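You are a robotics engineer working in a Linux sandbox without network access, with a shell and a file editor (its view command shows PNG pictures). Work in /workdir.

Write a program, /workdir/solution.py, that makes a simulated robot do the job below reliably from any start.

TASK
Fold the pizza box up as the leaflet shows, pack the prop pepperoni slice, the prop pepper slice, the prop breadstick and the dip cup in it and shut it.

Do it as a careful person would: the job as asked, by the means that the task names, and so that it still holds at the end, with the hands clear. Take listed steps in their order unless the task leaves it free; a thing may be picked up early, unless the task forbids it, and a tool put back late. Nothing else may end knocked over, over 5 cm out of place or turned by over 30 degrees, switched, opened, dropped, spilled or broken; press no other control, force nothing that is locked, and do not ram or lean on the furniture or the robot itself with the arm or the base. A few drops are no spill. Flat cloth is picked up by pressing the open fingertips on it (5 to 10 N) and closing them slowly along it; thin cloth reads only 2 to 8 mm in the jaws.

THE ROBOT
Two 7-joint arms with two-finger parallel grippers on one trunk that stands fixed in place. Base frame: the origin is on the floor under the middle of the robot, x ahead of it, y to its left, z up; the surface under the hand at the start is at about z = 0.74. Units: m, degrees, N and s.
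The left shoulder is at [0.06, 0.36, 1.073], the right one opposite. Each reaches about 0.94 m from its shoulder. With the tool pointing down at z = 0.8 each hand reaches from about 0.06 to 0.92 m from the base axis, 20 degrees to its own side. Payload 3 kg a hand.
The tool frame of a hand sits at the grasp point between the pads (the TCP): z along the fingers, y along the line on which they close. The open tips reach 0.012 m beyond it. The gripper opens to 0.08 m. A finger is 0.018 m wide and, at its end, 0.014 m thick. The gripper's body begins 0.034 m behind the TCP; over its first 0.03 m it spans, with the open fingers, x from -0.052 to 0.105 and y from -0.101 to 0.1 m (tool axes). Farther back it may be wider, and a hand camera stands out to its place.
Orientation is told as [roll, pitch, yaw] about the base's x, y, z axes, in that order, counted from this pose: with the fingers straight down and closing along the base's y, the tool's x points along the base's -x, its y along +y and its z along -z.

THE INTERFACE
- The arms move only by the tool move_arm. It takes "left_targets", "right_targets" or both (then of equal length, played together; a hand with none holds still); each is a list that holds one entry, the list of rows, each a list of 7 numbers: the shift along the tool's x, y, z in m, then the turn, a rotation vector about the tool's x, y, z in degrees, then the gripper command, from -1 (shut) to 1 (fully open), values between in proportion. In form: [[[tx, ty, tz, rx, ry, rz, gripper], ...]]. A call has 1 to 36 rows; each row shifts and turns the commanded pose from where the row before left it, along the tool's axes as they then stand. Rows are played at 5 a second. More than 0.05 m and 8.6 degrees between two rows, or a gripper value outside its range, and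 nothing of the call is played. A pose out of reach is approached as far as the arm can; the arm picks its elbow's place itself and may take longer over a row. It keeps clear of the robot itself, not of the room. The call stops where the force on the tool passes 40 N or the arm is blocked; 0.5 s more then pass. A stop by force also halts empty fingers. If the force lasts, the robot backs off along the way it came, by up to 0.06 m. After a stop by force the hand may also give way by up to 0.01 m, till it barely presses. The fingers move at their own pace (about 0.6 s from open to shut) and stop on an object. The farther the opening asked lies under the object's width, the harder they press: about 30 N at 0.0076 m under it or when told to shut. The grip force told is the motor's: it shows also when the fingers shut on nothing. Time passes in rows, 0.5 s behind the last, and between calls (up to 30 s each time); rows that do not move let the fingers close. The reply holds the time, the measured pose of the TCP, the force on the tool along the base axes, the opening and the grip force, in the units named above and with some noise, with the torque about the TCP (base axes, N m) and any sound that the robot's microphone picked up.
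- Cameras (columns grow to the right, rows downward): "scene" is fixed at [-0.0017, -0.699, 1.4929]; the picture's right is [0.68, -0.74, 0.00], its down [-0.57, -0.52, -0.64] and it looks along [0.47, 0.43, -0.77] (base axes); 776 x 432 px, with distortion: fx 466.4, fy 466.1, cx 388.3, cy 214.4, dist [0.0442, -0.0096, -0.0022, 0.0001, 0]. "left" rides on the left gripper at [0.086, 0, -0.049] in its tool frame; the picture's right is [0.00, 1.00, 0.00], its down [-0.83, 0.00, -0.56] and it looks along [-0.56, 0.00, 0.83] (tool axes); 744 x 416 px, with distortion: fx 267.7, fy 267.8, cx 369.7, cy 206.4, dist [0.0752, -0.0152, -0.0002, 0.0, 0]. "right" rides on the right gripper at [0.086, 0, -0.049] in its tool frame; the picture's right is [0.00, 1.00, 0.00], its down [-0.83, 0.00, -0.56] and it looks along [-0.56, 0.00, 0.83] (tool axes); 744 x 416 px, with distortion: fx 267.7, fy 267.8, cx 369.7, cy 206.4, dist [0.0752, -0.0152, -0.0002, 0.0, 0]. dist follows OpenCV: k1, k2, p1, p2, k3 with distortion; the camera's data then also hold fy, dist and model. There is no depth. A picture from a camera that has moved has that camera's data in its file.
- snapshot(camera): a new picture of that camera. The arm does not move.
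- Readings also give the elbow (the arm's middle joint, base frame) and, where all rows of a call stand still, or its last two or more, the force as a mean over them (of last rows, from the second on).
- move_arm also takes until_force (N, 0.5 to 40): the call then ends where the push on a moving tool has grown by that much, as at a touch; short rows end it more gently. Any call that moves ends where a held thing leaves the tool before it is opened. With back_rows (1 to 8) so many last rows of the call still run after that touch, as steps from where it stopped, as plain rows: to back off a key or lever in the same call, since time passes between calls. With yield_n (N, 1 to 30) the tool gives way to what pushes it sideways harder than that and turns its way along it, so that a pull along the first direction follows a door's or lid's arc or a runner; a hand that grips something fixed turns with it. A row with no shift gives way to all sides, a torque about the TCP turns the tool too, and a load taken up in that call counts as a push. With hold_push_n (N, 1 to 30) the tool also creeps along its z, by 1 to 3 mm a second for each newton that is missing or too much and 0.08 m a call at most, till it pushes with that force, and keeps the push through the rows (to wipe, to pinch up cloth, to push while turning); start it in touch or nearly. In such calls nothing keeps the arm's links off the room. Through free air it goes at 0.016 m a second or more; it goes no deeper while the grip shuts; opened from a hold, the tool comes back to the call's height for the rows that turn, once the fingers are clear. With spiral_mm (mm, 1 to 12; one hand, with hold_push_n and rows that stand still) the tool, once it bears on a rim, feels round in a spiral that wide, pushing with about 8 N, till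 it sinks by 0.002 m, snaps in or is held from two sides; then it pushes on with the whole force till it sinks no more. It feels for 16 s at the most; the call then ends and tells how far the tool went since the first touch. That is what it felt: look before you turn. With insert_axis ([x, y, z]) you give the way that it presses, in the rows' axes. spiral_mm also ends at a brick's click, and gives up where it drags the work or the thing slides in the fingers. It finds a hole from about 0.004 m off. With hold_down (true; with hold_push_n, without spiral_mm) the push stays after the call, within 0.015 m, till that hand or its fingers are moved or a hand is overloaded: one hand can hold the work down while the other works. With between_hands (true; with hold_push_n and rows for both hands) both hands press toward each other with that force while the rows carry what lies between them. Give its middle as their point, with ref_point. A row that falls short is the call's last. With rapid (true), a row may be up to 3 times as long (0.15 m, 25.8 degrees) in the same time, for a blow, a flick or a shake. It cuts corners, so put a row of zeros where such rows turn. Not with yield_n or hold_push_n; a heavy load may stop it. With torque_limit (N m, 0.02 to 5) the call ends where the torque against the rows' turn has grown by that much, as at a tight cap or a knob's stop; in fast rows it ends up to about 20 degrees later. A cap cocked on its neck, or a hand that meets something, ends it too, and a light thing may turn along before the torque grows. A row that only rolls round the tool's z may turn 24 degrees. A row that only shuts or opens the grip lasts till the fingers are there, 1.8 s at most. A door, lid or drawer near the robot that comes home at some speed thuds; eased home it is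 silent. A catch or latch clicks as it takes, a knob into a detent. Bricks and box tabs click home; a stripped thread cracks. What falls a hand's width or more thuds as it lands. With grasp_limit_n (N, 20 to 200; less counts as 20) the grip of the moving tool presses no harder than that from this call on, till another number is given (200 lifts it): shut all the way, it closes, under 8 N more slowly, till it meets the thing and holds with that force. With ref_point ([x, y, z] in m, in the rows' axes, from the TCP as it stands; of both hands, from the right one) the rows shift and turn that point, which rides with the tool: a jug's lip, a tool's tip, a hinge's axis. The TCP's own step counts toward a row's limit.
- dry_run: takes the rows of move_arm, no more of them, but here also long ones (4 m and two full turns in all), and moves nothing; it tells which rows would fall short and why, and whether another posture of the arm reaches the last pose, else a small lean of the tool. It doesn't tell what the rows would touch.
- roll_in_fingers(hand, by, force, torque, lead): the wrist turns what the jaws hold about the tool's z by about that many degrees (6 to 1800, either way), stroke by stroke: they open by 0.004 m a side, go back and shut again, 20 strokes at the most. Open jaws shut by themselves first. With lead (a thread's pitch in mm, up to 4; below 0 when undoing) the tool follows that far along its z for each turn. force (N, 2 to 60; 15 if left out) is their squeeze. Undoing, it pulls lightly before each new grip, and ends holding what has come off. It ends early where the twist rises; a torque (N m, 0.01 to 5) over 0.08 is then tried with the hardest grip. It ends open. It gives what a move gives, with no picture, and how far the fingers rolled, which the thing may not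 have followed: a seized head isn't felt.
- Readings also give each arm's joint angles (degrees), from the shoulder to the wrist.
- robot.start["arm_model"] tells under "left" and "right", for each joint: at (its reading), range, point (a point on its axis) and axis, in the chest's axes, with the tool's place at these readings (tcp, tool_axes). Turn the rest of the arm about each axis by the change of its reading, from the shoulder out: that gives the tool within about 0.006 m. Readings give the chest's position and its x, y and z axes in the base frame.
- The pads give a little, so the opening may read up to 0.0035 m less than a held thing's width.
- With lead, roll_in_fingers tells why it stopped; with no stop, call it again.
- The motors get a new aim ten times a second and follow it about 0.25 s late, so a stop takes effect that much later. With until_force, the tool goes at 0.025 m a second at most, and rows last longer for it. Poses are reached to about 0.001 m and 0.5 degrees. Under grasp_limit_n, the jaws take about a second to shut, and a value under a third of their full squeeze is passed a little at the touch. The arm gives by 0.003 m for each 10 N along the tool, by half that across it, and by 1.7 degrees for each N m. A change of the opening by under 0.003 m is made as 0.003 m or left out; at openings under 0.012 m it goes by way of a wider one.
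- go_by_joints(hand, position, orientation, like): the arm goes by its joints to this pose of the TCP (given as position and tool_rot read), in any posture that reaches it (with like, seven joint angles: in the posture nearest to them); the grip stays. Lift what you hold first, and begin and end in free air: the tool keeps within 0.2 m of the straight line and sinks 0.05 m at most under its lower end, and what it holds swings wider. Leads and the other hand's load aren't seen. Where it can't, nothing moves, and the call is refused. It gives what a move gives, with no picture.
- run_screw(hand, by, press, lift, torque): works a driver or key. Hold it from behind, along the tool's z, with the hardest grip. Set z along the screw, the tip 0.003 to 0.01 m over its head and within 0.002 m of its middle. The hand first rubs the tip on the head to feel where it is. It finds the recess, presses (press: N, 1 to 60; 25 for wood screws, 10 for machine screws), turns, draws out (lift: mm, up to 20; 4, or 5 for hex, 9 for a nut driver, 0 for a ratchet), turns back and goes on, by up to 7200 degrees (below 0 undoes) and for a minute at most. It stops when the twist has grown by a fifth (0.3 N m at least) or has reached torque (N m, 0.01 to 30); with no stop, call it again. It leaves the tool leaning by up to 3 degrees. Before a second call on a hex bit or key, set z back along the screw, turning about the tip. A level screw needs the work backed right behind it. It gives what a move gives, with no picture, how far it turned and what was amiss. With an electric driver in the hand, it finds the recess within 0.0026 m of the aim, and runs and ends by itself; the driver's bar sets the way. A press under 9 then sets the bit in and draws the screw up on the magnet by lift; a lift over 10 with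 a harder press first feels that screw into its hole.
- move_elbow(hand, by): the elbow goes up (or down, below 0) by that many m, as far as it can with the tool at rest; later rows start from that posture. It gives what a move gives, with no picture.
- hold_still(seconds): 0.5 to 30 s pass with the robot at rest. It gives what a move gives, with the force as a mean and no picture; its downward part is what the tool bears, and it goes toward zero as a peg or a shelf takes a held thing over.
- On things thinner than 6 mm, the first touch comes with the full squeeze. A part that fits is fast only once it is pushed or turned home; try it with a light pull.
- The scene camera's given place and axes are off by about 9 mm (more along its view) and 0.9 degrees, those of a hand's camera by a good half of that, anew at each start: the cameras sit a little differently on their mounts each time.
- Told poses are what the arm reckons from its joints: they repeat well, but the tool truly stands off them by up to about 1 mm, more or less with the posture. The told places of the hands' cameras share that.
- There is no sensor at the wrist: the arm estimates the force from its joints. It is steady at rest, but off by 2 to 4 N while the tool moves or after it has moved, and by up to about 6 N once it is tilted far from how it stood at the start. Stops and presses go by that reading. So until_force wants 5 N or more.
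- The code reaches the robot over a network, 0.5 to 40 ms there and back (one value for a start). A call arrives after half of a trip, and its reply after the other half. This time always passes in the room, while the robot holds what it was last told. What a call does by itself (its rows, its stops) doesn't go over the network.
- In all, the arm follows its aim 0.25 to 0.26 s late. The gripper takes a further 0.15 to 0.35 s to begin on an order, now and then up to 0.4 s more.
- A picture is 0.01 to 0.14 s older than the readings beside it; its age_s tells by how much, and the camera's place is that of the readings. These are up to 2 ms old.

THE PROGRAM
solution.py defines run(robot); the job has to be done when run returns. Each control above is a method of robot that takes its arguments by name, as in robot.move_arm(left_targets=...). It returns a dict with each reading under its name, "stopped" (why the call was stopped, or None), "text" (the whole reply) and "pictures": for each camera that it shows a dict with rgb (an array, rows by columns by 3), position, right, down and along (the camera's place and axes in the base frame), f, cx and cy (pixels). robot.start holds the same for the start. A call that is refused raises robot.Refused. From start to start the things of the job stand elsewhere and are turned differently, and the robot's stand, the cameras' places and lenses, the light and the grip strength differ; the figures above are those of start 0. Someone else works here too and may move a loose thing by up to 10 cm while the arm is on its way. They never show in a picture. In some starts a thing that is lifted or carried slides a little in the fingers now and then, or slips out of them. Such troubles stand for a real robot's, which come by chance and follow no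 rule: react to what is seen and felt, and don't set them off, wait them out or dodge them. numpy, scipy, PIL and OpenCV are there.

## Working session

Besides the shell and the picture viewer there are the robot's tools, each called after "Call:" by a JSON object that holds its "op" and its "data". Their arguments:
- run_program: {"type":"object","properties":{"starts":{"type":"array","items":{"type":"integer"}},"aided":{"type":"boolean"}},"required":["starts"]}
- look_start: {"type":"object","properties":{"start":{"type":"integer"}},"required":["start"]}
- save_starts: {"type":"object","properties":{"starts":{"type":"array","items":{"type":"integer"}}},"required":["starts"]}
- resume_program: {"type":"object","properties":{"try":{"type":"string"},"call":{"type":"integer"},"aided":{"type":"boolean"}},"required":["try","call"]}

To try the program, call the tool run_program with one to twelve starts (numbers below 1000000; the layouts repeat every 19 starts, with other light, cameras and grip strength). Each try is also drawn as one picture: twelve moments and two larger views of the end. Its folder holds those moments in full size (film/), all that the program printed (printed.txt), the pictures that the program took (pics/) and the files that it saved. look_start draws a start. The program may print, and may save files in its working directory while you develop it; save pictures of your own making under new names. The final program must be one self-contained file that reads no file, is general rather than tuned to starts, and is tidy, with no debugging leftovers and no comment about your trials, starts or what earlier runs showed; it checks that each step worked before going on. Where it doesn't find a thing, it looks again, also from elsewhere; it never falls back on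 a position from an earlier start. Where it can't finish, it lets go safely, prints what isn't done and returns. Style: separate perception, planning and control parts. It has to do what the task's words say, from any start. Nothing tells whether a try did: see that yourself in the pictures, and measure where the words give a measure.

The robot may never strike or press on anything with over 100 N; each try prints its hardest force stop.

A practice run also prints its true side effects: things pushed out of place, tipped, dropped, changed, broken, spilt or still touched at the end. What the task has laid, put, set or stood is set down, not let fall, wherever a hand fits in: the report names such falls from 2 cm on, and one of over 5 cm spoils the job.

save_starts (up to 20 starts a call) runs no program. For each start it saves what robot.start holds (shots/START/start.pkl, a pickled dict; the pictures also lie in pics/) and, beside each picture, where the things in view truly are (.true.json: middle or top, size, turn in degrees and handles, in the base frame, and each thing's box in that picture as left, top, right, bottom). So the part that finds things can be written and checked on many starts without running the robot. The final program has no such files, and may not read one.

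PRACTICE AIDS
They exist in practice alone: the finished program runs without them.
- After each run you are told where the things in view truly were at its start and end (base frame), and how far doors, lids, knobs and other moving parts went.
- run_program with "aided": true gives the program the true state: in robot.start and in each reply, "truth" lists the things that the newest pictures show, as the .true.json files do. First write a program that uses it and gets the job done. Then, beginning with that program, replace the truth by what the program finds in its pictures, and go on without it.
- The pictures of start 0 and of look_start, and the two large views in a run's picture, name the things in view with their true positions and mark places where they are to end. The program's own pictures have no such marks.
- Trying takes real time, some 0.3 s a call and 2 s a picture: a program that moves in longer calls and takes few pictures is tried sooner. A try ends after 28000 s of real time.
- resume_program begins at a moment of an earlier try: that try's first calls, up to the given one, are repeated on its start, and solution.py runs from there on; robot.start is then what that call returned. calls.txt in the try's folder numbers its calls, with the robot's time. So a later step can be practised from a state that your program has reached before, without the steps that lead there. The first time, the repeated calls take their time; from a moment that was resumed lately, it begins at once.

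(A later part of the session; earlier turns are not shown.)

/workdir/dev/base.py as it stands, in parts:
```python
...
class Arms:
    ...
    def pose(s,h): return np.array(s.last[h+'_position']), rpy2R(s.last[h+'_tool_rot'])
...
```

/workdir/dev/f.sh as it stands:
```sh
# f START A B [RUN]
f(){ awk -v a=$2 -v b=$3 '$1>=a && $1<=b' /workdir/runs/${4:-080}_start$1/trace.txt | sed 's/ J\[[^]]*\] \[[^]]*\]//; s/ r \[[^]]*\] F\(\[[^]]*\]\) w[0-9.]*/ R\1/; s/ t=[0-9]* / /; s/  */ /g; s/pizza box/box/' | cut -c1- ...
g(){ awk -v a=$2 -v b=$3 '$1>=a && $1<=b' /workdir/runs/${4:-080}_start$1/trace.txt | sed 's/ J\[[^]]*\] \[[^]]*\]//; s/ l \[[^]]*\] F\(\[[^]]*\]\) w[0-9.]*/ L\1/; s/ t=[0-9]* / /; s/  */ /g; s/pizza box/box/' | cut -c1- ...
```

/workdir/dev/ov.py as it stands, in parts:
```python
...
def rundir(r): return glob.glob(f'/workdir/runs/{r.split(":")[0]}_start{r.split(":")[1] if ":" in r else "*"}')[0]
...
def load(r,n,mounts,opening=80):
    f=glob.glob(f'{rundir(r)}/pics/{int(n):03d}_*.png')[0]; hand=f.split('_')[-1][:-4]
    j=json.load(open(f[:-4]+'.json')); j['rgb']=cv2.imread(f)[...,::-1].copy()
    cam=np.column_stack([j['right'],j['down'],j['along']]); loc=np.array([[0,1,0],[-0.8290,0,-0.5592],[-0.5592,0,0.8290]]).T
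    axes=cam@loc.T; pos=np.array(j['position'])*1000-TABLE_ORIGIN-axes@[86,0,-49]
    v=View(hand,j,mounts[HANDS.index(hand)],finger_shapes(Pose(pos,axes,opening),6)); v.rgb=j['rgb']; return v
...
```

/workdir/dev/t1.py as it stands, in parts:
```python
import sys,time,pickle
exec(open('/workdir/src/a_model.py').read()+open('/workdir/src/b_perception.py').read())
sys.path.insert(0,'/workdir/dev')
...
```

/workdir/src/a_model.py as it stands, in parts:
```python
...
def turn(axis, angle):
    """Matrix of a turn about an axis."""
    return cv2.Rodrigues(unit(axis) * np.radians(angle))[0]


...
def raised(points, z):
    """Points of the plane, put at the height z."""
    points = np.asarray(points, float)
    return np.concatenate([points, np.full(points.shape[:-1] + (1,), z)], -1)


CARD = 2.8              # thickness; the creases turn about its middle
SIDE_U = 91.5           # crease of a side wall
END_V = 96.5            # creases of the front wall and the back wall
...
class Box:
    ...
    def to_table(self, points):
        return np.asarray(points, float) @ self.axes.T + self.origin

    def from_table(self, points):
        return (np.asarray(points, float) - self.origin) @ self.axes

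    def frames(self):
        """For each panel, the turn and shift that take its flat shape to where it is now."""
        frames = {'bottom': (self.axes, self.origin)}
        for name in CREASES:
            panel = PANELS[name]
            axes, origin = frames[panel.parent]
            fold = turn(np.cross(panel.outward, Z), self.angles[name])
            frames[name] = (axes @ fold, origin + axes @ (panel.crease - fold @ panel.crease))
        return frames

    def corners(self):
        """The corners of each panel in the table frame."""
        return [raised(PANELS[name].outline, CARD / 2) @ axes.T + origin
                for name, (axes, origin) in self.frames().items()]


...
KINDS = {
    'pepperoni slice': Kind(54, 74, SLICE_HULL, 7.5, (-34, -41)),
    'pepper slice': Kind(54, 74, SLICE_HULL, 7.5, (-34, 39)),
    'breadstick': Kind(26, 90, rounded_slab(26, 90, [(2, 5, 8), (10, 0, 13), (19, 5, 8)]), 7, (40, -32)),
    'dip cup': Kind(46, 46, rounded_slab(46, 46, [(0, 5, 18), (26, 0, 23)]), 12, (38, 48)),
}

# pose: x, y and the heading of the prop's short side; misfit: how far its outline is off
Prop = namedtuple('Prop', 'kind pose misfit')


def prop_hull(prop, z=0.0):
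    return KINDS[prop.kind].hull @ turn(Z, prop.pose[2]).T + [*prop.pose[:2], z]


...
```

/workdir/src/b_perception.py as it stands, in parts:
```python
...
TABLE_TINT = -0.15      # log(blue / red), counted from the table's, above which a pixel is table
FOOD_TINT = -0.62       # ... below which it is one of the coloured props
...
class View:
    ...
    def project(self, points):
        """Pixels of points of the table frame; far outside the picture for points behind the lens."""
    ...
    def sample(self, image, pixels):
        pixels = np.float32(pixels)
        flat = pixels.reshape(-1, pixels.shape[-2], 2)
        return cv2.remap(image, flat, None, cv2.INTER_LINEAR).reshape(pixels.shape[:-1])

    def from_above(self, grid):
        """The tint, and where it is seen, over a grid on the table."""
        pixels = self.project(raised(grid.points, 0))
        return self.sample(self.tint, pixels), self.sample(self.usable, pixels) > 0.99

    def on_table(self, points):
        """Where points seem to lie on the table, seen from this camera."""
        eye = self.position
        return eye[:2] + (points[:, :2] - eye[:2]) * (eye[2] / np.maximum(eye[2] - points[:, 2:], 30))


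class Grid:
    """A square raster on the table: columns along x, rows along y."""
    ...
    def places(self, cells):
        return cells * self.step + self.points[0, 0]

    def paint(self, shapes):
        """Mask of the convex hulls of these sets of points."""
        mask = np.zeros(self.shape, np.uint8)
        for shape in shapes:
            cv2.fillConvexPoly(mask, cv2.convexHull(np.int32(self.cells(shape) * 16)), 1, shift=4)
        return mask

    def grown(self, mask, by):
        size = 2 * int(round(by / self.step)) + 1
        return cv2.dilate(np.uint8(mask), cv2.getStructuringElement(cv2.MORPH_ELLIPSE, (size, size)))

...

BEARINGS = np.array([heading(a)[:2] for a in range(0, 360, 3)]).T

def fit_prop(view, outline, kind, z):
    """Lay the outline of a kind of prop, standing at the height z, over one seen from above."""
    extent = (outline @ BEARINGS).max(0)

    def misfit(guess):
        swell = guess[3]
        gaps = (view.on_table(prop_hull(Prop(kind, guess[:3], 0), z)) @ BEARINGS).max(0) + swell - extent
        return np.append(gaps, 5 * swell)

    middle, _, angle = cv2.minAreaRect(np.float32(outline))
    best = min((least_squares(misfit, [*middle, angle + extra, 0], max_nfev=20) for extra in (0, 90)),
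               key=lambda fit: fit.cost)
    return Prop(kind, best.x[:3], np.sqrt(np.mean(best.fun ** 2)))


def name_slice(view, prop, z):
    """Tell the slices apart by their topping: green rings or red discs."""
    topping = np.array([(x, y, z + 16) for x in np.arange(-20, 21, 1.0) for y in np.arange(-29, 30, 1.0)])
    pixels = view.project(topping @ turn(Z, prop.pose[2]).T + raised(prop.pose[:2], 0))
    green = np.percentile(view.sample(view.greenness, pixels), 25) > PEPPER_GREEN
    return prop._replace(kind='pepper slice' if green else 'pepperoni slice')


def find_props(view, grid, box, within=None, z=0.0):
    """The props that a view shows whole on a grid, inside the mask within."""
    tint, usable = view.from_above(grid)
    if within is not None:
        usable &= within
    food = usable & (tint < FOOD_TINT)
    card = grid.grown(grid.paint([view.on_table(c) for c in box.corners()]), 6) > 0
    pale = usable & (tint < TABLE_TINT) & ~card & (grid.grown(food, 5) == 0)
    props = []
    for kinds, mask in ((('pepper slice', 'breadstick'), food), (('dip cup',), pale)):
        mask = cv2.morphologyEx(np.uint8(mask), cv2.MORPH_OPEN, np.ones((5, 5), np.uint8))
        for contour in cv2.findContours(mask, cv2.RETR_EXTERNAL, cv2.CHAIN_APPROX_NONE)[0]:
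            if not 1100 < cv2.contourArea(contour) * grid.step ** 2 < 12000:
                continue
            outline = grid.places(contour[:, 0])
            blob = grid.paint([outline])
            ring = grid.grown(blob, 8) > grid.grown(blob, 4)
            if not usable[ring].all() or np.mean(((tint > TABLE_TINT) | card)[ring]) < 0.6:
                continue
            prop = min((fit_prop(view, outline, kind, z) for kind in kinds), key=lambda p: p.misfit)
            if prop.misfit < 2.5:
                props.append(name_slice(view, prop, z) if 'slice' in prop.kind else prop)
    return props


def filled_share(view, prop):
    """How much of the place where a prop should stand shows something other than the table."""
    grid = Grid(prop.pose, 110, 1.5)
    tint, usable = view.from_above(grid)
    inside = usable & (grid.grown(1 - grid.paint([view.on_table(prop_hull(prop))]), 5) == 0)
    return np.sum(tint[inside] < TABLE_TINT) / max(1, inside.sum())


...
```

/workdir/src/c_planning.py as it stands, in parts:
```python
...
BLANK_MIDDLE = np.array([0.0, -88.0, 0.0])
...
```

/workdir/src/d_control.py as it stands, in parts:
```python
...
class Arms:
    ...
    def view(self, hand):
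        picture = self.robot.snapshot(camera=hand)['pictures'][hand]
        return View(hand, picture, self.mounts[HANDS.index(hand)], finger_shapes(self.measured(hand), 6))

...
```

```bash
cd /workdir && . dev/f.sh; f 0 688 732; echo; f 14 525 562; echo; a=$(grep "roll_front" runs/080_start6/trace.txt | head -1 | cut -d' ' -f1); f 6 $((a+10)) $((a+50))
```

```text
688 roll_front:1373 l [483.4 136.4 38.8] F[ 0.5 1.1 -1.5] w0.0 R[ 1.4 -3.6 1.5] box[480 -73 6 178] In=6 NS=92 Top=8 Fr=14 Bk=0 
690 roll_front:1375 l [482.2 44.6 89.7] F[1. 1. 1.4] w0.0 R[-0.3 -4.7 3.3] box[480 -73 1 178] NS=90 Fr=84 NFE=89 
692 roll_front:1376 l [482.2 60.6 74.4] F[ 1.7 2.2 -0.7] w44.8 R[-2. -3.5 1.4] In=4 Top=5 Fr=86 FFE=88 
694 roll_front:1379 l [481.9 43.7 71.8] F[4. 3.7 0.3] w44.8 R[-2.5 -5.3 1.8] Top=12 In=10 Fr=91 NFE=91 FFE=92 
696 roll_front:1379 l [482.3 35.2 69.9] F[ 4.9 5.5 -1. ] w44.4 R[-3.6 -7.5 3.1] box[480 -75 2 178] Top=21 In=12 NFE=104 FFE=94 
698 roll_front:1379 l [481.9 25. 69.8] F[2.5 5.1 0.3] w44.4 R[-2.2 -7.7 1.3] Top=31 NFE=109 FFE=96 
700 roll_front:1379 l [481.9 18.1 68.2] F[-0.1 5.4 7.4] w41.2 R[-1.9 -6.5 2.1] Top=38 In=27 NFE=110 FFE=97 
702 roll_front:1379 l [481.9 13.6 63. ] F[0.7 2.7 9.2] w38.4 R[-0.8 -5. 0.3] Top=44 In=49 NFE=107 FS=82 
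704 roll_front:1379 l [481.1 9.9 55.1] F[-0.8 -0.4 7. ] w35.2 R[-0.7 -3.5 0.3] Top=42 In=80 NFE=94 FFE=94 FS=84 
706 roll_front:1379 l [482. 11.8 47.3] F[ 1.1 -2. 9.3] w30.8 R[-0.6 -2.6 1. ] In=95 Fr=88 NFE=90 FFE=90 
708 knead:1122 l [480.9 11.8 37.5] F[ 0.9 -2.1 6.5] w30.8 R[-0.4 -1.9 0.1] box[480 -73 1 178] In=104 
710 knead:1122 l [480.6 13.7 28.8] F[-0.3 -2.5 5.2] w27.2 R[ 0.2 -0.5 -0.6] In=111 Top=45 FS=86 
712 knead:1122 l [480.1 16.4 26.1] F[-1. -2.3 0.7] w21.2 R[-0.5 0.5 -0.9] box[480 -71 2 179] In=116 Top=46 
714 knead:1122 l [480.8 16.8 27.3] F[-0.9 -2.6 0.6] w24.0 R[0. 0.7 0.5] Top=44 
716 knead:1122 l [480.6 18. 27. ] F[-0.7 -3.2 0.4] w19.6 R[0. 1. 0.6] In=121 Fr=90 
718 knead:1122 l [480.6 20.2 26.5] F[-0.8 -3.6 0.5] w15.6 R[0.2 1.6 0.7] In=123 Top=46 
720 roll_front:1383 l [481.3 22.1 26.6] F[ 1.2 -1.9 0.7] w8.8 R[-0.4 1.6 1.7] Top=57 
722 roll_front:1384 l [481.6 22.1 26.9] F[ 1. -2.4 0.6] w8.8 R[-0.4 1.8 1.6] In=121 
724 roll_front:1385 l [481. 22.7 28.6] F[ 0.8 -3.4 -0.3] w8.8 R[-0.6 1.8 2.4] box[480 -70 4 179] Top=58 
726 let_go:1239 l [481.3 23.3 30.6] F[ 1.7 -1.3 1.5] w32.0 R[-2.2 0.4 -0.4] box[480 -71 2 179] In=115 Top=48 
728 lift:1153 l [481.5 23.5 72.6] F[ 1.1 -0.3 2.7] w31.6 R[-1.5 -1.2 0.8] box[480 -73 2 179] In=78 Top=32 Fr=66 FFE=87 FS=84 
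730 click_front:1398 l [482.3 21.9 66.7] F[0.3 1.6 2.2] w27.6 R[ 0.1 -1.5 1.1] In=80 Top=38 Fr=61 NFE=88 FFE=89 FS=88 stopped in row 2 (left hand): th
732 let_go:1239 l [482.4 22. 66.8] F[0.3 1.6 2.3] w27.6 R[-0.4 -1.1 0.4] NS=88 

525 roll_front:1379 l [457.9 57. 71.7] F[1.8 5.4 0.5] w44.9 R[-2.7 -3.5 0.8] Top=14 In=12 Fr=91 NFE=94 FFE=92 
527 roll_front:1379 l [457.8 48.1 69.5] F[ 3.2 8.2 -1.4] w44.6 R[-3. -4.4 0.5] box[460 -60 2 179] Top=24 NFE=101 FFE=94 
529 roll_front:1379 l [458.1 37.6 70.6] F[ 2.6 5.9 -0.5] w44.6 R[-1.9 -5.5 -0.2] Top=33 NFE=108 FFE=96 
531 roll_front:1379 l [458.1 30.7 67.9] F[-0.7 5.3 4.7] w41.8 R[-1.7 -4.7 1.4] Top=51 In=16 FFE=99 
533 roll_front:1379 l [457.8 26.2 61.5] F[-1.2 -0.9 3.9] w37.9 R[ 1. -1.9 -0.6] Top=77 NFE=95 FS=87 
535 roll_front:1379 l [458.1 23.4 55.6] F[-0.9 2. 6. ] w34.8 R[ 1.9 -0.6 -0.8] Top=96 NFE=90 FFE=94 FS=90 
537 roll_front:1379 l [457.9 25.5 46. ] F[ 1.6 -0.2 8. ] w30.0 R[ 1.7 0.8 -2.7] box[460 -58 2 180] Top=98 In=34 
539 knead:1122 l [458.3 25.4 37.4] F[-0.2 -1. 5.4] w30.0 R[ 0.9 0.4 -1.4] In=44 FFE=91 
541 knead:1122 l [458. 27. 29.1] F[1.6 0.4 6.6] w27.4 R[ 0.7 0.7 -1. ] In=55 
543 knead:1122 l [457.7 29.2 28. ] F[-0.9 -2. 5.9] w24.0 R[ 0.8 0.8 -0.8] In=61 FFE=90 
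545 knead:1122 l [457.9 29.6 28.1] F[-0.9 -2.5 0.8] w24.0 R[ 1.7 1.8 -0.9] 
547 knead:1122 l [458.1 31.1 28.9] F[-2.7 -1.1 -0.8] w22.1 R[ 2.6 2.3 -1.2] In=66 Fr=89 Top=94 
549 knead:1122 l [457.8 32.7 29.5] F[-2.8 -2.1 0.1] w19.7 R[ 1.4 1.4 -0.3] box[ 460 -56 2 -180] In=76 Top=87 
551 roll_front:1383 l [458.5 35.5 30.5] F[1. 3.3 6.5] w8.9 R[ 1.4 -3.4 2.8] box[460 -59 2 180] In=110 Top=70 FS=88 
553 roll_front:1384 l [458.4 35.6 30.5] F[0.5 3.9 4.4] w8.9 R[ 2.4 -2.9 -0.8] 
555 roll_front:1385 l [458. 36.3 30.3] F[ 0.2 0. -2.3] w8.9 R[ 0.7 -0.1 0.1] 
557 let_go:1239 l [457.8 35.5 31.4] F[ 1.1 -1.1 -0.7] w31.9 R[0.4 2. 0.3] box[ 460 -57 2 -180] In=89 
559 lift:1153 l [457.5 36.8 72.7] F[ 2.2 0.5 -0.7] w31.9 R[ 0.5 -0.1 1. ] In=61 Top=54 Fr=52 FFE=86 FS=86 
561 click_front:1398 l [458.3 36.2 64.3] F[1.7 2.6 3.4] w28.1 R[-0.1 -2.6 2. ] Top=59 Fr=47 NFE=88 FFE=88 FS=88 stopped in row 2 (left hand): the forc

483 roll_front:1379 l [497.9 6.3 72. ] F[-0.3 3.9 3.2] w45.0 R[-1.1 -3.4 0.6] Top=13 In=10 Fr=91 NFE=92 FFE=92 
485 roll_front:1379 l [498.5 -2.5 70. ] F[1. 6.5 2.2] w44.6 R[-2.2 -5.5 1.4] box[ 502 -112 2 179] Top=21 In=12 NFE=104 FFE=94 
487 roll_front:1379 l [498.2 -13.5 70.4] F[0.1 5.6 1.9] w44.8 R[-0.7 -5.8 0.6] Top=32 NFE=110 FFE=96 
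489 roll_front:1379 l [498. -19.9 68.1] F[-1.2 4.9 7.5] w41.8 R[ 0.7 -4. -0.6] Top=43 In=23 FFE=98 
491 roll_front:1379 l [498.1 -25.1 62.6] F[-0.3 1.5 7.1] w37.6 R[ 1.6 -0.9 0.7] Top=68 NFE=99 FS=86 
493 roll_front:1379 l [497.5 -27.7 55.4] F[-0.1 0.9 6.1] w34.7 R[ 0.7 -1. 2.1] box[ 502 -110 1 179] Top=92 In=22 NFE=93 FFE=94 FS=90 
495 roll_front:1379 l [497.7 -26.3 46.9] F[-1.3 -0.8 7. ] w30.1 R[2.3 0.4 0.1] Top=97 In=35 NFE=91 FFE=91 
497 knead:1122 l [497.6 -25.9 37.7] F[ 0.1 -1.8 7. ] w30.2 R[ 1.8 0.9 -0.6] In=46 
499 knead:1122 l [498.3 -24. 29.8] F[-0.7 0.9 6.4] w25.9 R[0.2 0. 1.2] In=58 
501 knead:1122 l [497.8 -22.3 28.9] F[-0.7 -1.7 6.7] w23.2 R[ 1.7 1.4 -0.4] In=62 
503 knead:1122 l [497.5 -21.8 28.9] F[-1.1 -2.3 3.9] w23.2 R[1.2 2.3 0.4] box[ 501 -108 1 -180] 
505 knead:1122 l [497.1 -20.3 29.2] F[-1. -2.1 4.5] w22.0 R[ 2.4 3.6 -0.3] In=66 Fr=89 Top=94 
507 knead:1122 l [497.4 -18.4 29.8] F[-0.7 -3.4 4.4] w19.1 R[0.6 4. 0.9] In=79 Top=86 
509 roll_front:1383 l [498.2 -16.1 30.4] F[-1.9 1.2 7.9] w9.0 R[ 1.5 -1.8 0.9] In=109 Top=72 
511 roll_front:1384 l [498.1 -16. 30.4] F[-2.3 1.8 9.5] w9.0 R[-0.5 -2.4 3.6] 
513 roll_front:1385 l [497.2 -15.1 30.6] F[-0.2 0.2 0.3] w9.0 R[ 0.3 -0.5 1.4] 
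515 let_go:1239 l [497.1 -15.8 31.1] F[-0.1 -0.9 1.6] w32.2 R[-0.3 0.5 2.4] In=90 
517 lift:1153 l [497.4 -15.1 72.8] F[0.2 0.6 0.9] w32.0 R[ 0. -0.3 0.6] In=60 Top=54 Fr=52 NFE=89 FFE=86 FS=85 
519 click_front:1398 l [497.9 -15.4 65.9] F[0.2 0.1 2.4] w28.1 R[-0.2 -0.6 1. ] Top=56 Fr=48 stopped in row 2 (left hand): the force on the tool passe
521 let_go:1239 l [498. -15.4 65.9] F[ 0.4 -0.1 1.7] w28.1 R[ 0.5 -0.6 0.2] NS=85 
523 draw_out:1245 l [497.9 -15.9 141.6] F[0.3 1. 1.1] w28.1 R[ 0.6 -0.6 0.2] 
```

```bash
cd /workdir && . dev/f.sh; grep -H "SETBACK" runs/080_start*/looks.txt | sed 's/ J\[[^]]*\] \[[^]]*\]//; s/runs.080_//; s/looks.txt: *SETBACK//; s/ t=[0-9]*//; s/  */ /g' | grep -v "roll_front\|click_front" | cut -c1-330
```

```text
start0/ 53 set_down:1481 l [314. 223.7 34.2] F[1.3 1. 0.5] w36.8 r [ 383.4 -383.1 240.1] F[-1.8 -1.2 -0.4] w80.0 pepperoni[313 224 11 175] stopped in row 5 (left hand): the held thing left the tool; the commanded pose is now the measured one
start0/ 86 pick_up:1455 l [311.1 224.2 72.7] F[0.9 1. 0.4] w77.6 r [ 383.5 -383.2 239.9] F[-2.1 0.1 0.3] w80.0 left hand out of reach, approached as far as the arm can: row 4 (row 4: the arm would meet the robot's body; short by 0.023 m and 0.0 degrees)
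start0/ 187 hover:1213 l [400.1 540.5 299.9] F[0.6 1.1 0.6] w79.6 r [ 258.3 -267.8 142.2] F[-2.9 -0.1 -0.9] w0.0 right hand out of reach, approached as far as the arm can: row 2 (row 2: joint 4 at its end (1 is at the shoulder); short by 0.0 m and 7.0 degrees)
start0/ 280 hover:1213 l [417.2 96.2 240.2] F[0.8 0.4 1.3] w79.6 r [ 277.5 -312.6 141. ] F[-1.8 -2. 1.1] w0.0 right hand out of reach, approached as far as the arm can: row 3 (row 3: joint 2, 4 at its end (1 is at the shoulder); short by 0.001 m and 7.0 degrees)
start0/ 925 swing:1130 l [406.5 60.7 240.1] F[1.7 1.1 1.6] w79.6 r [ 393.9 -338.7 240.7] F[-1.2 -1.1 1.3] w80.0 
start10/ 841 go:1184 l [519.6 121.2 329.3] F[ 1.8 -1. 0.2] w79.7 r [ 519.9 -251.6 330.1] F[-0.1 -1.2 0.3] w80.0 
start11/ 668 carry:1469 l [674.9 182.7 85.2] F[-1.1 0.4 -0.1] w48.5 r [ 418.7 -287.5 292.2] F[0.1 0.6 2.1] w79.7 pepperoni[676 185 11 16] stopped in row 4 (left hand): the held thing left the tool; the commanded pose is now the measured one
start12/ 166 hover:1213 l [399. 539.8 300.4] F[ 0. 0.4 -0.7] w80.0 r [ 275.9 -294.8 140.1] F[ 1.5 -0.3 -2. ] w0.0 right hand out of reach, approached as far as the arm can: row 3 (row 3: joint 4 at its end (1 is at the shoulder); short by 0.0 m and 7.0 degrees)
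start12/ 197 push:1265 l [399.6 540.1 300.2] F[ 2.1 1.5 -2.3] w80.0 r [ 315.1 -144. 12.1] F[ 0.8 1.2 -2.1] w0.0 pizza box[475 -94 2 172] stopped in row 8 (right hand): the force on the tool passed its limit at 40 N (the readings are from after the stop); the commanded pose is now the measured one
start12/ 217 hover:1213 l [393. 56.2 239.9] F[ 0.6 0.3 -0.1] w80.0 r [ 291.4 -358.3 140.7] F[-0.9 0.8 -2.9] w0.0 right hand out of reach, approached as far as the arm can: row 3 (row 3: joint 2, 4 at its end (1 is at the shoulder); short by 0.0 m and 7.0 degrees)
start13/ 50 carry:1469 l [586.1 248. 53.5] F[-1.4 0.2 -0.4] w45.2 r [ 396. -430.6 239.2] F[ 0.6 0.7 -0.9] w79.9 pepper sl[586 206 11 6] stopped in row 9 (left hand): the held thing left the tool; the commanded pose is now the measured one
start14/ 84 pick_up:1455 l [586.2 -14.1 49.1] F[ 1.7 1.4 -2.2] w49.7 r [ 523.1 -544.4 240.6] F[-0.9 0.1 -0.7] w79.9 breadstic[661 -2 11 108] 
start14/ 299 pry:1315 l [507.5 -39.4 18. ] F[-0.3 1.9 0.8] w70.1 r [352.8 -81.3 13.9] F[-0.8 1.5 -0.6] w79.7 pizza box[459 -58 2 179] stopped in row 5 (left hand): the force on the tool passed its limit at 40 N (the readings are from after the stop); the commanded pose is now the measured one
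start14/ 749 swing:1130 l [378.5 79.6 240.2] F[1.4 0.8 1.1] w79.9 r [ 384.4 -318.8 241.2] F[1.6 0.2 0. ] w79.7 
start5/ 123 push:1265 l [ 524.3 -211.4 240.9] F[ 0. -1.5 -0.4] w79.6 r [ 513.9 -581. 12.5] F[ 0.2 -2.1 1.1] w10.0 pizza box[ 566 -197 2 163] stopped in row 35 (right hand): the force on the tool passed its limit at 40 N (the readings are from after the stop); the commanded pose is now the measured one
start5/ 199 hover:1213 l [422.1 70.7 239.7] F[ 0.3 -0.4 -1.4] w79.6 r [ 291.5 -339.7 142.1] F[-1.6 -2.1 0.6] w0.0 right hand out of reach, approached as far as the arm can: row 3 (row 3: joint 4 at its end (1 is at the shoulder); short by 0.0 m and 7.0 degrees)
start6/ 969 go:1183 l [882.5 129.2 138.3] F[0.9 0.6 0.9] w79.6 r [ 421.2 -328.9 291.6] F[ 1.4 -1.6 -0.2] w79.9 left hand out of reach, approached as far as the arm can: row 3 (row 3: the arm is stretched; short by 0.024 m and 7.0 degrees)
start6/ 1008 go:1183 l [879.6 135.4 142.6] F[-0.1 -1. 1.3] w79.6 r [ 520.1 -329.3 330.2] F[3.7 1. 0.6] w79.9 left hand out of reach, approached as far as the arm can: row 3 (row 3: the arm is stretched; short by 0.018 m and 5.0 degrees)
start6/ 1047 go:1183 l [878.8 134.8 140.1] F[0.5 0.6 1.1] w79.6 r [ 519.5 -330.7 330.4] F[ 2. -0.1 0.5] w79.9 left hand out of reach, approached as far as the arm can: row 3 (row 3: the arm is stretched; short by 0.018 m and 5.0 degrees)
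start6/ 1086 go:1183 l [877.4 131.1 140.4] F[-0.6 -1.5 1.1] w79.6 r [ 519.3 -330.1 329.9] F[ 2.2 -1.3 2.2] w79.9 left hand out of reach, approached as far as the arm can: row 3 (row 3: the arm is stretched; short by 0.018 m and 5.0 degrees)
start6/ 1116 go:1184 l [520.2 200.4 330.2] F[-0.1 -0.1 0.8] w79.6 r [ 519.9 -329.9 330.1] F[ 1.7 -0.8 1.6] w79.9 
start6/ 1143 go:1183 l [877.7 133.7 140. ] F[0. 0. 1.] w79.6 r [ 419.4 -329. 291.8] F[1.3 0.1 1.2] w79.9 left hand out of reach, approached as far as the arm can: row 3 (row 3: the arm is stretched; short by 0.018 m and 5.0 degrees)
start6/ 1182 go:1183 l [877.5 132.1 140.3] F[-0.3 -0.5 1.4] w79.6 r [ 520.3 -329.4 329.9] F[2.9 0.5 0.6] w79.9 left hand out of reach, approached as far as the arm can: row 3 (row 3: the arm is stretched; short by 0.019 m and 5.0 degrees)
start6/ 1259 carry:1469 l [800.7 221.9 77.1] F[-1.4 0.1 1.3] w39.8 r [ 419.1 -289.9 291.9] F[3.3 1.2 1.7] w79.9 pepper sl[798 221 11 -7] stopped in row 4 (left hand): the held thing left the tool; the commanded pose is now the measured one
start6/ 1342 pick_up:1455 l [720.4 72.2 53.5] F[-0.3 0.2 0.3] w70.0 r [ 419.1 -289.6 292.1] F[2.1 0.2 1.6] w79.9 dip cup[776 32 13 -32] 
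start8/ 154 push:1265 l [416.2 139. 12.4] F[ 0. -0.7 0.2] w0.0 r [ 403.4 -349.4 238. ] F[ 0.4 -1.7 1.6] w79.6 stopped in row 3 (left hand): the force on the tool passed its limit at 40 N (the readings are from after the stop); the commanded pose is now the measured one
start8/ 191 go:1184 l [351.4 15.1 239.9] F[ 0.1 0.1 -1. ] w80.0 r [ 402.7 -381. 241.5] F[ 1.2 -0.1 0.4] w79.6 
start9/ 251 pry:1315 l [560.5 -87. 17.6] F[-1. 1.3 4.1] w69.9 r [ 408. -131.4 13.8] F[ 0. 1.5 -0.8] w80.0 pizza box[ 511 -108 1 -180] stopped in row 5 (left hand): the force on the tool passed its limit at 40 N (the readings are from after the stop); the commanded pose is now the measured one
start9/ 708 swing:1130 l [427.5 27.3 240.2] F[-0.4 0.5 0.8] w79.6 r [ 433.4 -371.6 240.1] F[-0.7 1.8 -0.9] w80.0 
```

```bash
cd /workdir && . dev/f.sh; f 0 40 70; echo; f 11 660 690; echo; f 13 44 66; echo; f 6 1252 1275; grep -c . runs/080_start11/trace.txt; a=$(grep "pick_up" runs/080_start12/trace.txt | tail -12 | head -1 | cut -d' ' -f1); f 12 $a $((a+60))
```

```text
40 pick_up:1455 l [454.1 225.6 49.7] F[-0.8 -0.5 1.8] w80.0 R[-1.5 -1.3 -1. ] 
43 pick_up:1459 l [453.1 225.9 19.7] F[ 0.4 -0.5 0.6] w80.0 R[-1.8 -1.5 -1. ] 
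45 pick_up:1461 l [453.1 226. 19.8] F[ 0.3 -0.3 0.3] w54.4 R[-1.8 -1.5 -1.2] 
47 carry:1469 l [453.1 226.2 53.6] F[1. 1.1 0.6] w54.4 R[-2.1 -1.2 -0.3] pepperoni[453 226 45 161] 
50 carry:1469 l [313.5 224. 53.5] F[ 0.3 1.1 -0.3] w54.4 R[-2.1 -1.7 -0.4] pepperoni[314 224 45 176] 
53 set_down:1481 l [314. 223.7 34.2] F[1.3 1. 0.5] w36.8 R[-1.8 -1.2 -0.4] pepperoni[313 224 11 175] stopped in row 5 (left hand): the held thing left
55 put_back:1234 l [453.4 226.7 86.6] F[ 0.4 -0.3 1.9] w0.8 R[-1.3 -1.7 -1.3] 
57 set_down:1481 l [454.9 224.1 19.7] F[0.9 0.6 2.1] w0.8 R[-1.6 -1.5 -1. ] 
59 set_down:1485 l [454.8 224.1 19.7] F[0.8 0.6 2.2] w77.6 R[-1.7 -1.6 -0.8] 
61 set_down:1486 l [453.4 224.3 142.7] F[1.1 0.6 0.2] w77.6 R[-1. -0.2 -1.7] 
64 draw_out:1245 l [452.8 223.5 193.8] F[ 0.9 -0.6 1.3] w77.6 R[-1.2 0. -1.6] 
66 draw_out:1247 l [452.2 343.4 193. ] F[0.8 0.8 1.6] w77.6 R[-1.2 -0.6 -1.8] 
68 draw_out:1245 l [453.3 344.3 193. ] F[0.6 1. 0.9] w77.6 R[ 0.3 -1.4 -1.1] 
70 go:1183 l [453.3 344.3 193. ] F[0.6 1.1 1. ] w77.6 R[ 0.5 -1.4 -1.1] 

661 pick_up:1455 l [674.2 182.3 53.5] F[-0.3 0. 0.2] w79.4 R[-0.6 0.3 1. ] Bk=39 
664 pick_up:1459 l [675.2 182.8 22.6] F[-0.5 1.2 -0.5] w79.4 R[-0.4 0.4 1. ] 
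666 pick_up:1461 l [674.9 182.9 22.1] F[-1.7 -0.5 1.6] w54.5 R[-0.5 0.3 0.9] 
668 carry:1469 l [674.9 182.7 85.2] F[-1.1 0.4 -0.1] w48.5 R[0.1 0.6 2.1] pepperoni[676 185 11 16] stopped in row 4 (left hand): the held thing left t
670 put_back:1234 l [674.6 182.4 87. ] F[ 1.9 -0.6 -2.7] w19.2 R[0.2 0.8 2.2] 
672 set_down:1481 l [674.8 183. 34.5] F[0.1 0.4 0.8] w0.0 R[-0.7 1. 2.1] stopped in row 13 (left hand): the force on the tool changed by as much as wa
674 back_off:1225 l [674.9 182.9 34.5] F[0.2 0.2 0.9] w0.0 R[-0.5 1. 2.1] 
676 draw_out:1245 l [674.2 182.2 142.2] F[ 2.1 -0.6 -0.5] w0.0 R[-0.7 0.9 2.1] 
678 draw_out:1247 l [674.3 302. 142.7] F[ 0.8 -0.3 -0.4] w0.0 R[-1.2 -0.5 1.4] 
680 draw_out:1245 l [674.1 302.9 142.3] F[ 0.3 0.3 -0.9] w0.0 R[-1. -0.3 0.7] 
682 draw_out:1247 l [674.2 302.9 142.1] F[-1.1 -0.1 -0.7] w0.0 R[-0.3 1.1 2.4] 
684 go:1183 l [674.3 302.8 142.2] F[-0.3 -0.8 -1.3] w0.0 R[-0.5 0.2 2.4] 
686 go:1183 l [674.3 302.8 142.2] F[-0.4 -0.7 -1.1] w0.0 R[-0.6 0.1 2.5] 
688 go:1184 l [408.9 228.7 240.9] F[-0.6 1.5 -1.2] w79.9 R[-1.9 -1.2 1.2] 

45 pick_up:1461 l [557.5 113.3 19.9] F[-0.2 0.5 -0.1] w54.5 R[ 1.1 0.6 -2.1] pepper sl[557 113 11 15] 
47 carry:1469 l [557.2 112.6 53.3] F[0.2 0.7 0.8] w54.5 R[ 1.2 0.4 -1.7] pepper sl[557 113 44 15] 
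50 carry:1469 l [586.1 248. 53.5] F[-1.4 0.2 -0.4] w45.2 R[ 0.6 0.7 -0.9] pepper sl[586 206 11 6] stopped in row 9 (left hand): the held thing left th
52 put_back:1234 l [556.7 112.5 86.9] F[-1.7 -0.1 0.7] w0.0 R[-0.2 0.4 -0.5] 
54 set_down:1481 l [557.9 113. 19.4] F[-0.5 1.3 0.9] w0.0 R[-0.3 0.4 -0.4] 
56 set_down:1485 l [557.7 112.9 19.3] F[-0.3 0.8 0.9] w77.6 R[-0.3 0.4 -0.4] 
58 set_down:1486 l [557.7 112.8 142.7] F[-0.5 -0.2 0.2] w77.6 R[ 0.4 0.7 -1.5] 
61 draw_out:1245 l [556.9 113.3 193.5] F[-0.4 -0.1 -0.2] w77.6 R[-0.1 -0.2 -1.6] 
63 draw_out:1247 l [556.4 233.5 193.6] F[ 0.2 -0.5 0.3] w77.6 R[-1.4 0.3 0.4] 
65 draw_out:1245 l [556.6 232.7 193.5] F[ 0.1 -0.2 0.5] w77.6 R[-0.1 0.4 -0.5] 

1252 pick_up:1455 l [799.7 221.9 49.2] F[0.2 0.1 0.2] w79.9 R[3.7 1.1 1.6] 
1255 pick_up:1459 l [800.9 222.8 19.9] F[-0.1 0.3 1.5] w79.9 R[3.6 1. 1.8] 
1257 pick_up:1461 l [800.9 222.8 19.9] F[-0.2 0.3 1.5] w54.5 R[3.5 1. 1.7] 
1259 carry:1469 l [800.7 221.9 77.1] F[-1.4 0.1 1.3] w39.8 R[3.3 1.2 1.7] pepper sl[798 221 11 -7] stopped in row 4 (left hand): the held thing left t
1261 draw_out:1245 l [801. 222. 142.3] F[-1.4 1.2 0.1] w0.0 R[3.2 1.3 1.7] 
1263 draw_out:1247 l [800.9 341.8 142.7] F[ 0.1 -0.2 0.9] w0.0 R[1.9 2.1 1.2] 
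1265 draw_out:1245 l [800.4 342.6 142.6] F[-0.9 0.1 0.6] w0.0 R[ 1.9 -0.5 -0.6] 
1267 draw_out:1247 l [800.4 342.3 142.7] F[-0.3 -0.4 0.7] w0.0 R[ 2.3 1.3 -0.4] 
1269 go:1183 l [800.3 342.3 142.7] F[-0.5 -0.6 0.6] w0.0 R[ 2.1 1.2 -0.4] 
1271 go:1183 l [800.3 342.4 142.8] F[-0.5 -0.7 1. ] w0.0 R[2.1 0.7 0.2] 
1273 go:1184 l [407.8 230.4 239.3] F[-0.2 -0.3 0.3] w79.9 R[1.1 0.8 1. ] 
381
832 pick_up:1455 l [672.9 134.9 50.9] F[ 1. 2.5 -2.3] w80.0 R[ 0.6 0. -2.1] 
835 pick_up:1459 l [672. 135.2 22.7] F[ 0.5 1.6 -0.3] w80.0 R[-0.7 0.1 -2.5] 
837 pick_up:1461 l [672.1 135.2 22.8] F[ 0.4 0.9 -1.4] w54.4 R[-0.5 0.1 -2.5] pepperoni[672 136 11 -1] 
839 carry:1469 l [672.4 135.1 86.3] F[ 0.6 1.1 -1.7] w54.4 R[ 0.6 0.4 -2.6] pepperoni[673 136 74 -1] 
842 carry:1469 l [458.2 47.1 86.4] F[ 0.8 0.9 -0.3] w54.4 R[ 1. -0.5 -1.7] pepperoni[459 48 74 1] 
845 set_down:1481 l [460.1 46.7 26. ] F[-0.6 1.2 2.7] w54.4 R[ 2.4 -0.2 -2.4] pepperoni[460 48 14 1] 
847 set_down:1485 l [460. 47.7 25.1] F[0.8 0.9 0. ] w60.5 R[ 2.4 -0.2 -2.4] 
849 set_down:1486 l [459.9 48. 141.4] F[-0.4 1.2 -2.5] w60.5 R[ 2.6 0.2 -2.8] 
852 go:1183 l [459.1 48.1 141.8] F[ 0.6 1. -2.6] w60.5 R[ 2.2 0.6 -2.6] 
854 go:1183 l [454.7 228.5 142.1] F[-0.3 -0.4 -0.2] w60.5 R[ 1.3 1. -2.7] 
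856 go:1184 l [408.6 227.1 240.4] F[ 1.5 1.5 -1.6] w80.0 R[ 0.1 0.5 -1.5] 
860 approach:1640 l [766. 217.9 144.2] F[ 0.7 1.8 -0.7] w80.0 R[ 0.8 -0.6 -0.6] 
863 pick_up:1455 l [761.1 219.2 51.9] F[ 0.4 0.8 -1.4] w80.0 R[ 1. 1.7 -1.2] 
866 pick_up:1459 l [761.1 219.9 19.6] F[ 0. 1.5 -0.8] w80.0 R[ 0.3 1.9 -1.3] 
868 pick_up:1461 l [761. 219.9 19.5] F[ 0. 1.6 -0.8] w54.7 R[ 0.4 1.9 -1.2] 
870 carry:1469 l [760.6 220.6 82.6] F[ 0.1 0.2 -1.7] w54.7 R[ 2.5 1.4 -1.9] pepper sl[761 221 74 -13] 
873 carry:1469 l [457.7 127.7 82.5] F[ 1.2 2.4 -2.1] w54.7 R[ 1.3 -0.3 -2.5] pepper sl[458 128 74 1] 
876 set_down:1481 l [457.8 125.7 22.7] F[0.7 1.7 0.7] w54.7 R[ 1.3 -1.1 -2.3] pepper sl[458 125 14 1] stopped in row 13 (left hand): the force on the 
878 set_down:1485 l [457.8 125.7 22.7] F[0.5 1.7 0.5] w59.5 R[ 1.3 -1.1 -2.5] 
880 set_down:1486 l [457. 126.4 142. ] F[-0.3 1. -1.9] w59.5 R[ 0.2 -0.7 -2.5] 
883 go:1183 l [457.1 126.4 141.9] F[-0.4 0.9 -1.8] w59.5 R[ 0. -0.6 -2.5] 
885 go:1183 l [455.8 228.9 142.2] F[ 0. 0.4 -0.3] w59.5 R[ 0.3 0.1 -2.7] 
887 go:1184 l [409. 227.8 239.7] F[ 0.2 2.2 -1.4] w79.7 R[ 0.5 1.7 -1.6] 
891 approach:1640 l [793.1 98.9 142.9] F[ 0. 1.5 -0.5] w49.6 R[-0.7 1.4 -4.2] 
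```

```bash
cd /workdir && . dev/f.sh; tail -8 runs/080_start12/looks.txt | cut -c1-150; ls runs/080_start12/pics/*.png | tail -14 | xargs -n1 basename | tr '\n' ' '; python - <<'E'
import sys; sys.path.insert(0,'dev')
from ov import *
fs=sorted(glob.glob('runs/080_start12/pics/*.png'),key=lambda f:int(f.split('/')[-1].split('_')[0]))
ims=[cv2.imread(f) for f in fs[-8:-2]]
cv2.imwrite('v/a.png',np.vstack([np.hstack(ims[i:i+2]) for i in (0,2,4)]))
E
```

```text
#859 t864  q0.89 [492.1  88.9   1.3] err[ 0.1 -2.7 -0.3] 
  filled #865 pepper sl 1.00
#890 t892  q0.89 [491.7  89.1   1.5] err[ 0.1 -2.6 -0.2] 
  filled #896 breadstic 1.00
#923 t922  q0.86 [491.9  89.    1.4] err[ 0.2 -2.7 -0.3] 
  filled #929 dip cup 1.00
#954 t947  q0.87 [491.9  89.    1.4] err[ 0.2 -2.7 -0.3] 
#997 t997  q0.66 [492.4  86.8   1.4] err[ 0.4 -2.3  0.1] Bk=89/88 Lid=90/94
934_left.png 942_left.png 943_right.png 946_left.png 949_left.png 956_left.png 959_left.png 966_left.png 975_left.png 976_right.png 979_left.png 982_left.png 989_left.png 992_left.png 
```

View /workdir/v/a.png

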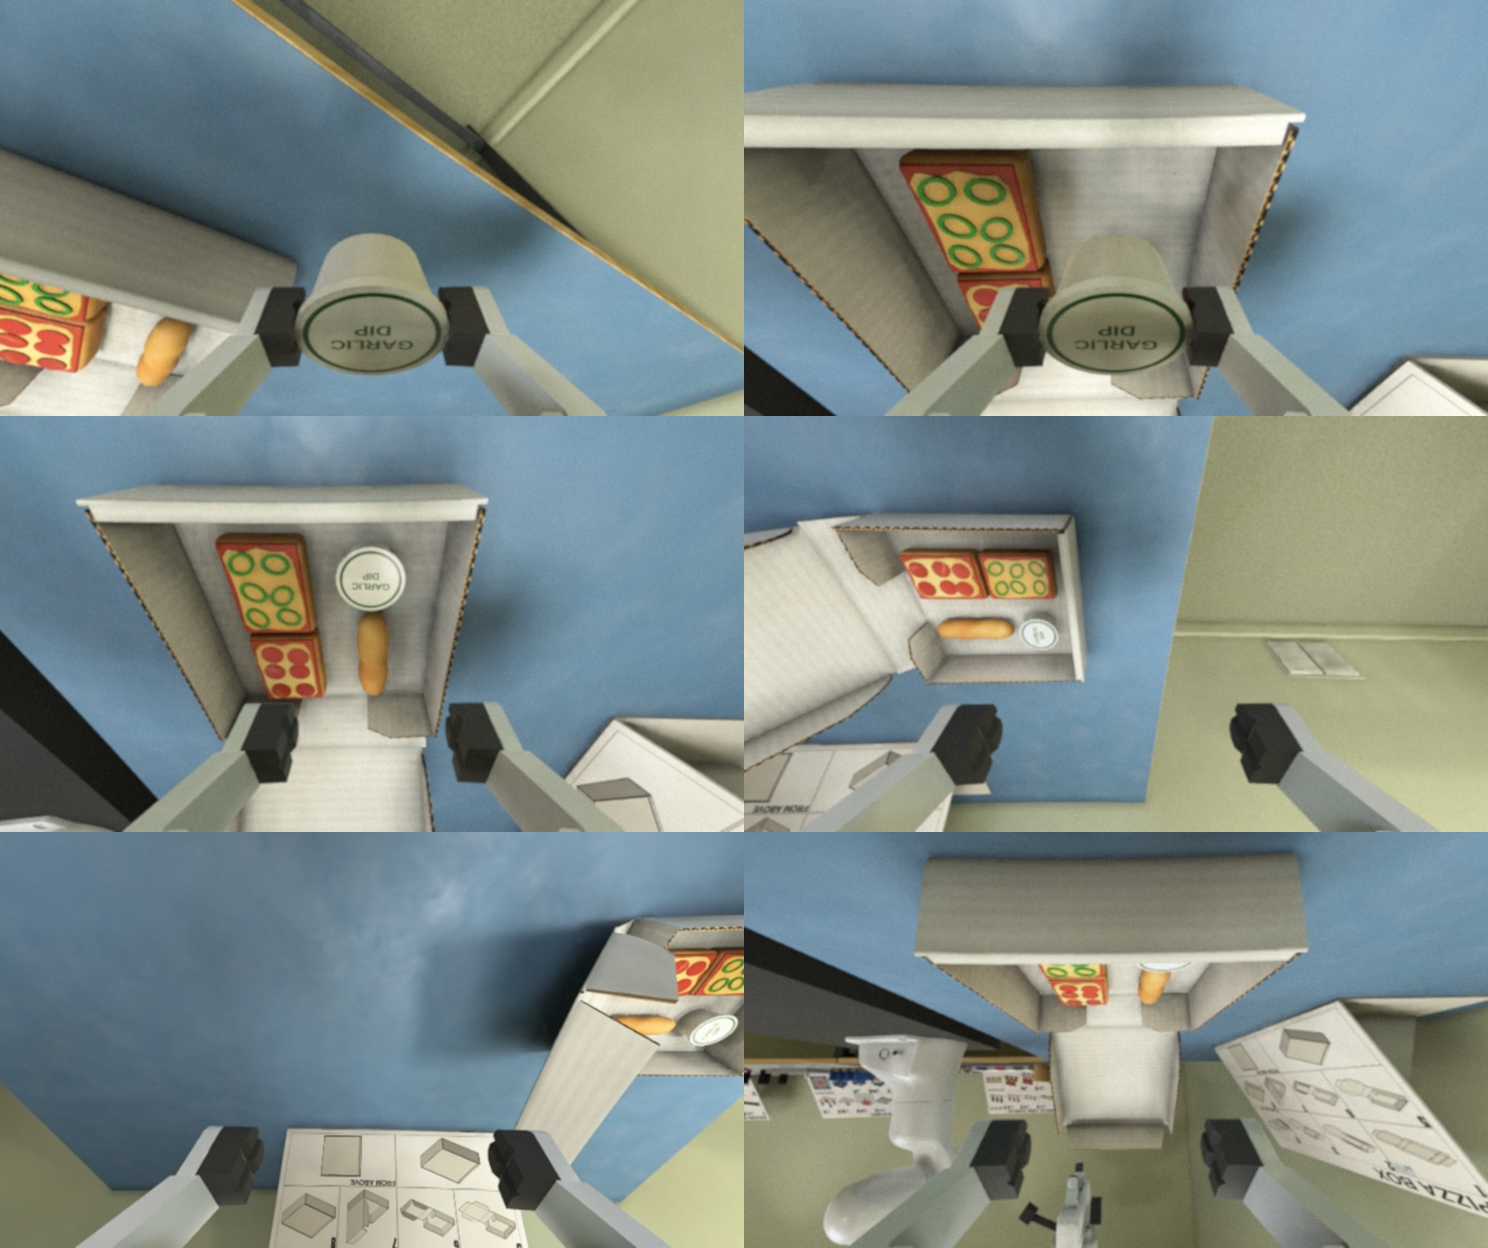

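```bash
cd /workdir && cp -r src /tmp/src_ctx8 && python - <<'E'
import re
def sub(f,a,b,n=1):
    s=open(f).read(); assert s.count(a)>=1,(f,a); assert n is None or s.count(a)==n,(f,a,s.count(a)); open(f,'w').write(s.replace(a,b))
A,B,C,D,J=['src/'+x+'.py' for x in ('a_model','b_perception','c_planning','d_control','e_job')]
# --- model
sub(A,'''# pose: x, y and the heading of the prop's short side; misfit: how far its outline is off
Prop = namedtuple('Prop', 'kind pose misfit')


def prop_hull(prop, z=0.0):
    return KINDS[prop.kind].hull @ turn(Z, prop.pose[2]).T + [*prop.pose[:2], z]
''','''# pose: x, y and the heading of the prop's short side; misfit: how far its outline is off; z: what it stands on
Prop = namedtuple('Prop', 'kind pose misfit z', defaults=(0.0, 0.0))


def prop_hull(prop):
    return KINDS[prop.kind].hull @ turn(Z, prop.pose[2]).T + raised(prop.pose[:2], prop.z)
''')
sub(A,'''    def frames(self):''','''    def holds(self, prop):
        """Does the prop lie inside the tray?"""
        return np.all(np.abs(self.from_table(raised(prop.pose[:2], 0))[:2]) < [SIDE_U - 10, END_V - 10])

    def frames(self):''')
# --- perception
sub(B,'''        gaps = (view.on_table(prop_hull(Prop(kind, guess[:3], 0), z)) @ BEARINGS).max(0) + swell - extent''',
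'''        gaps = (view.on_table(prop_hull(Prop(kind, guess[:3], z=z))) @ BEARINGS).max(0) + swell - extent''')
sub(B,"return Prop(kind, best.x[:3], np.sqrt(np.mean(best.fun ** 2)))","return Prop(kind, best.x[:3], np.sqrt(np.mean(best.fun ** 2)), z)")
sub(B,'''def name_slice(view, prop, z):''','''def name_slice(view, prop):''')
sub(B,"(x, y, z + 16) for x","(x, y, prop.z + 16) for x")
s=open(B).read(); a=s.index('def find_props('); b=s.index('def filled_share(')
s=s[:a]+'''def find_props(view, grid, box, within, known=()):
    """The props, other than the known ones, that a view shows whole on a grid, inside the mask within."""
    tint, usable = view.from_above(grid)
    usable &= within
    food = usable & (tint < FOOD_TINT)
    card = grid.paint([view.on_table(c) for c in box.corners()])
    near_card = grid.grown(card, 6) > 0
    pale = usable & (tint < TABLE_TINT) & ~near_card & (grid.grown(food, 5) == 0)
    food &= grid.grown(grid.paint([view.on_table(prop_hull(prop)) for prop in known]), 3) == 0
    props = []
    for kinds, mask in ((('pepper slice', 'breadstick'), food), (('dip cup',), pale)):
        mask = cv2.morphologyEx(np.uint8(mask), cv2.MORPH_OPEN, np.ones((5, 5), np.uint8))
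        for contour in cv2.findContours(mask, cv2.RETR_EXTERNAL, cv2.CHAIN_APPROX_NONE)[0]:
            if not 1100 < cv2.contourArea(contour) * grid.step ** 2 < 12000:
                continue
            outline = grid.places(contour[:, 0])
            blob = grid.paint([outline])
            ring = grid.grown(blob, 8) > grid.grown(blob, 4)
            if not usable[ring].all() or np.mean(((tint > TABLE_TINT) | near_card)[ring]) < 0.6:
                continue
            on_card = card[blob > 0].mean() > 0.6
            prop = min((fit_prop(view, outline, kind, CARD * on_card) for kind in kinds), key=lambda p: p.misfit)
            if prop.misfit < (4 if on_card else 2.5):
                props.append(name_slice(view, prop) if 'slice' in prop.kind else prop)
    return props


def find_cup_on_card(view, box):
    """The cup where it stands on or beside the white card, by the dark ring on its lid."""
    grid = Grid(box.to_table(BLANK_MIDDLE), 320, 1.0)
    pixels = view.project(raised(grid.points, CUP_TOP + CARD))
    red = view.sample(view.red, pixels) * view.sample(view.usable, pixels)
    contrasts = []
    for way in BEARINGS.T[::8]:
        inner, ring, outer = (cv2.warpAffine(red, np.column_stack([np.eye(2), -radius * way]), grid.shape)
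                              for radius in (CUP_RING - 2.5, CUP_RING, CUP_RING + 2))
        contrasts.append((np.minimum(inner, outer) - ring) / (inner + 20))
    score = np.sort(contrasts, 0)[3] * grid.grown(grid.paint(box.corners()), 40)
    _, top, _, cell = cv2.minMaxLoc(score)
    return top, Prop('dip cup', np.append(grid.places(np.array(cell)), 0), 2.5, CARD)


'''+s[b:]
s=s.replace('''BEARINGS = np.array''','''CUP_TOP, CUP_RING = 26, 20
BEARINGS = np.array''')
open(B,'w').write(s)
E
cat > dev/t_inbox.py <<'E'
import sys; sys.path.insert(0,'/workdir/dev')
from ov import *
import ov
for k in (4,5,6,7,11,12,13):
    r=f'080:{k}'; d=rundir(r); log=pickle.load(open(d+'/truth.pkl','rb'))
    sts=sorted(int(f.split('_')[-1][:-4]) for f in glob.glob(d+'/state_*.pkl'))
    pics=sorted(glob.glob(d+'/pics/*.png'),key=lambda f:int(f.split('/')[-1].split('_')[0]))
    print(k,len(log),len(pics))
    if k==12: print([ (l[0],l[1]) for l in log[-14:]],[p.split('/')[-1] for p in pics[-14:]]); print(log[-6][2][-3:]); print(open(pics[-6][:-4]+'.json').read()[:600])
E
python dev/t_inbox.py
```

```text
4 100 103
5 118 121
6 206 209
7 95 98
11 104 107
12 121 124
[(906, 'left'), (913, 'left'), (922, 'left'), (923, 'right'), (926, 'left'), (929, 'left'), (936, 'left'), (939, 'left'), (946, 'left'), (953, 'left'), (954, 'right'), (957, 'left'), (996, 'left'), (997, 'right')] ['959_left.png', '966_left.png', '975_left.png', '976_right.png', '979_left.png', '982_left.png', '989_left.png', '992_left.png', '1000_left.png', '1007_left.png', '1008_right.png', '1011_left.png', '1051_left.png', '1052_right.png']
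[{'name': 'pizza box left back ear', 'centre': [0.558, -0.001, 0.767], 'handles': [[0.536, -0.002, 0.758]], 'moves': 'turns', 'axis': [-0.02, 0.0, -1.0], 'pivot': [0.586, 0.001, 0.768], 'now': 87.7, 'shut_open': [90.0, 0.0]}, {'name': 'pizza box lid flap', 'centre': [0.499, -0.147, 0.932], 'handles': [[0.498, -0.138, 0.943]], 'moves': 'turns', 'axis': [-1.0, -0.03, 0.0], 'pivot': [0.499, -0.16, 0.916], 'now': 78.7, 'shut_open': [90.0, 0.0]}, {'name': 'pizza box right back ear', 'centre': [0.431, -0.004, 0.767], 'handles': [[0.453, -0.004, 0.763]], 'moves': 'turns', 'axis': [-0.01, 0.0, 1.0], 'pivot': [0.403, -0.004, 0.768], 'now': 88.4, 'shut_open': [90.0, 0.0]}]
{"position": [0.5278, 0.2241, 0.9314], "right": [0.9998, 0.0198, -0.0017], "down": [0.0172, -0.8236, 0.5669], "along": [0.0098, -0.5668, -0.8238], "f": 267.7, "cx": 369.7, "cy": 206.4, "fy": 267.8, "dist": [0.0752, -0.0152, -0.0002, 0.0, 0], "model": "radial", "age_s": 0.117}
13 111 114
```

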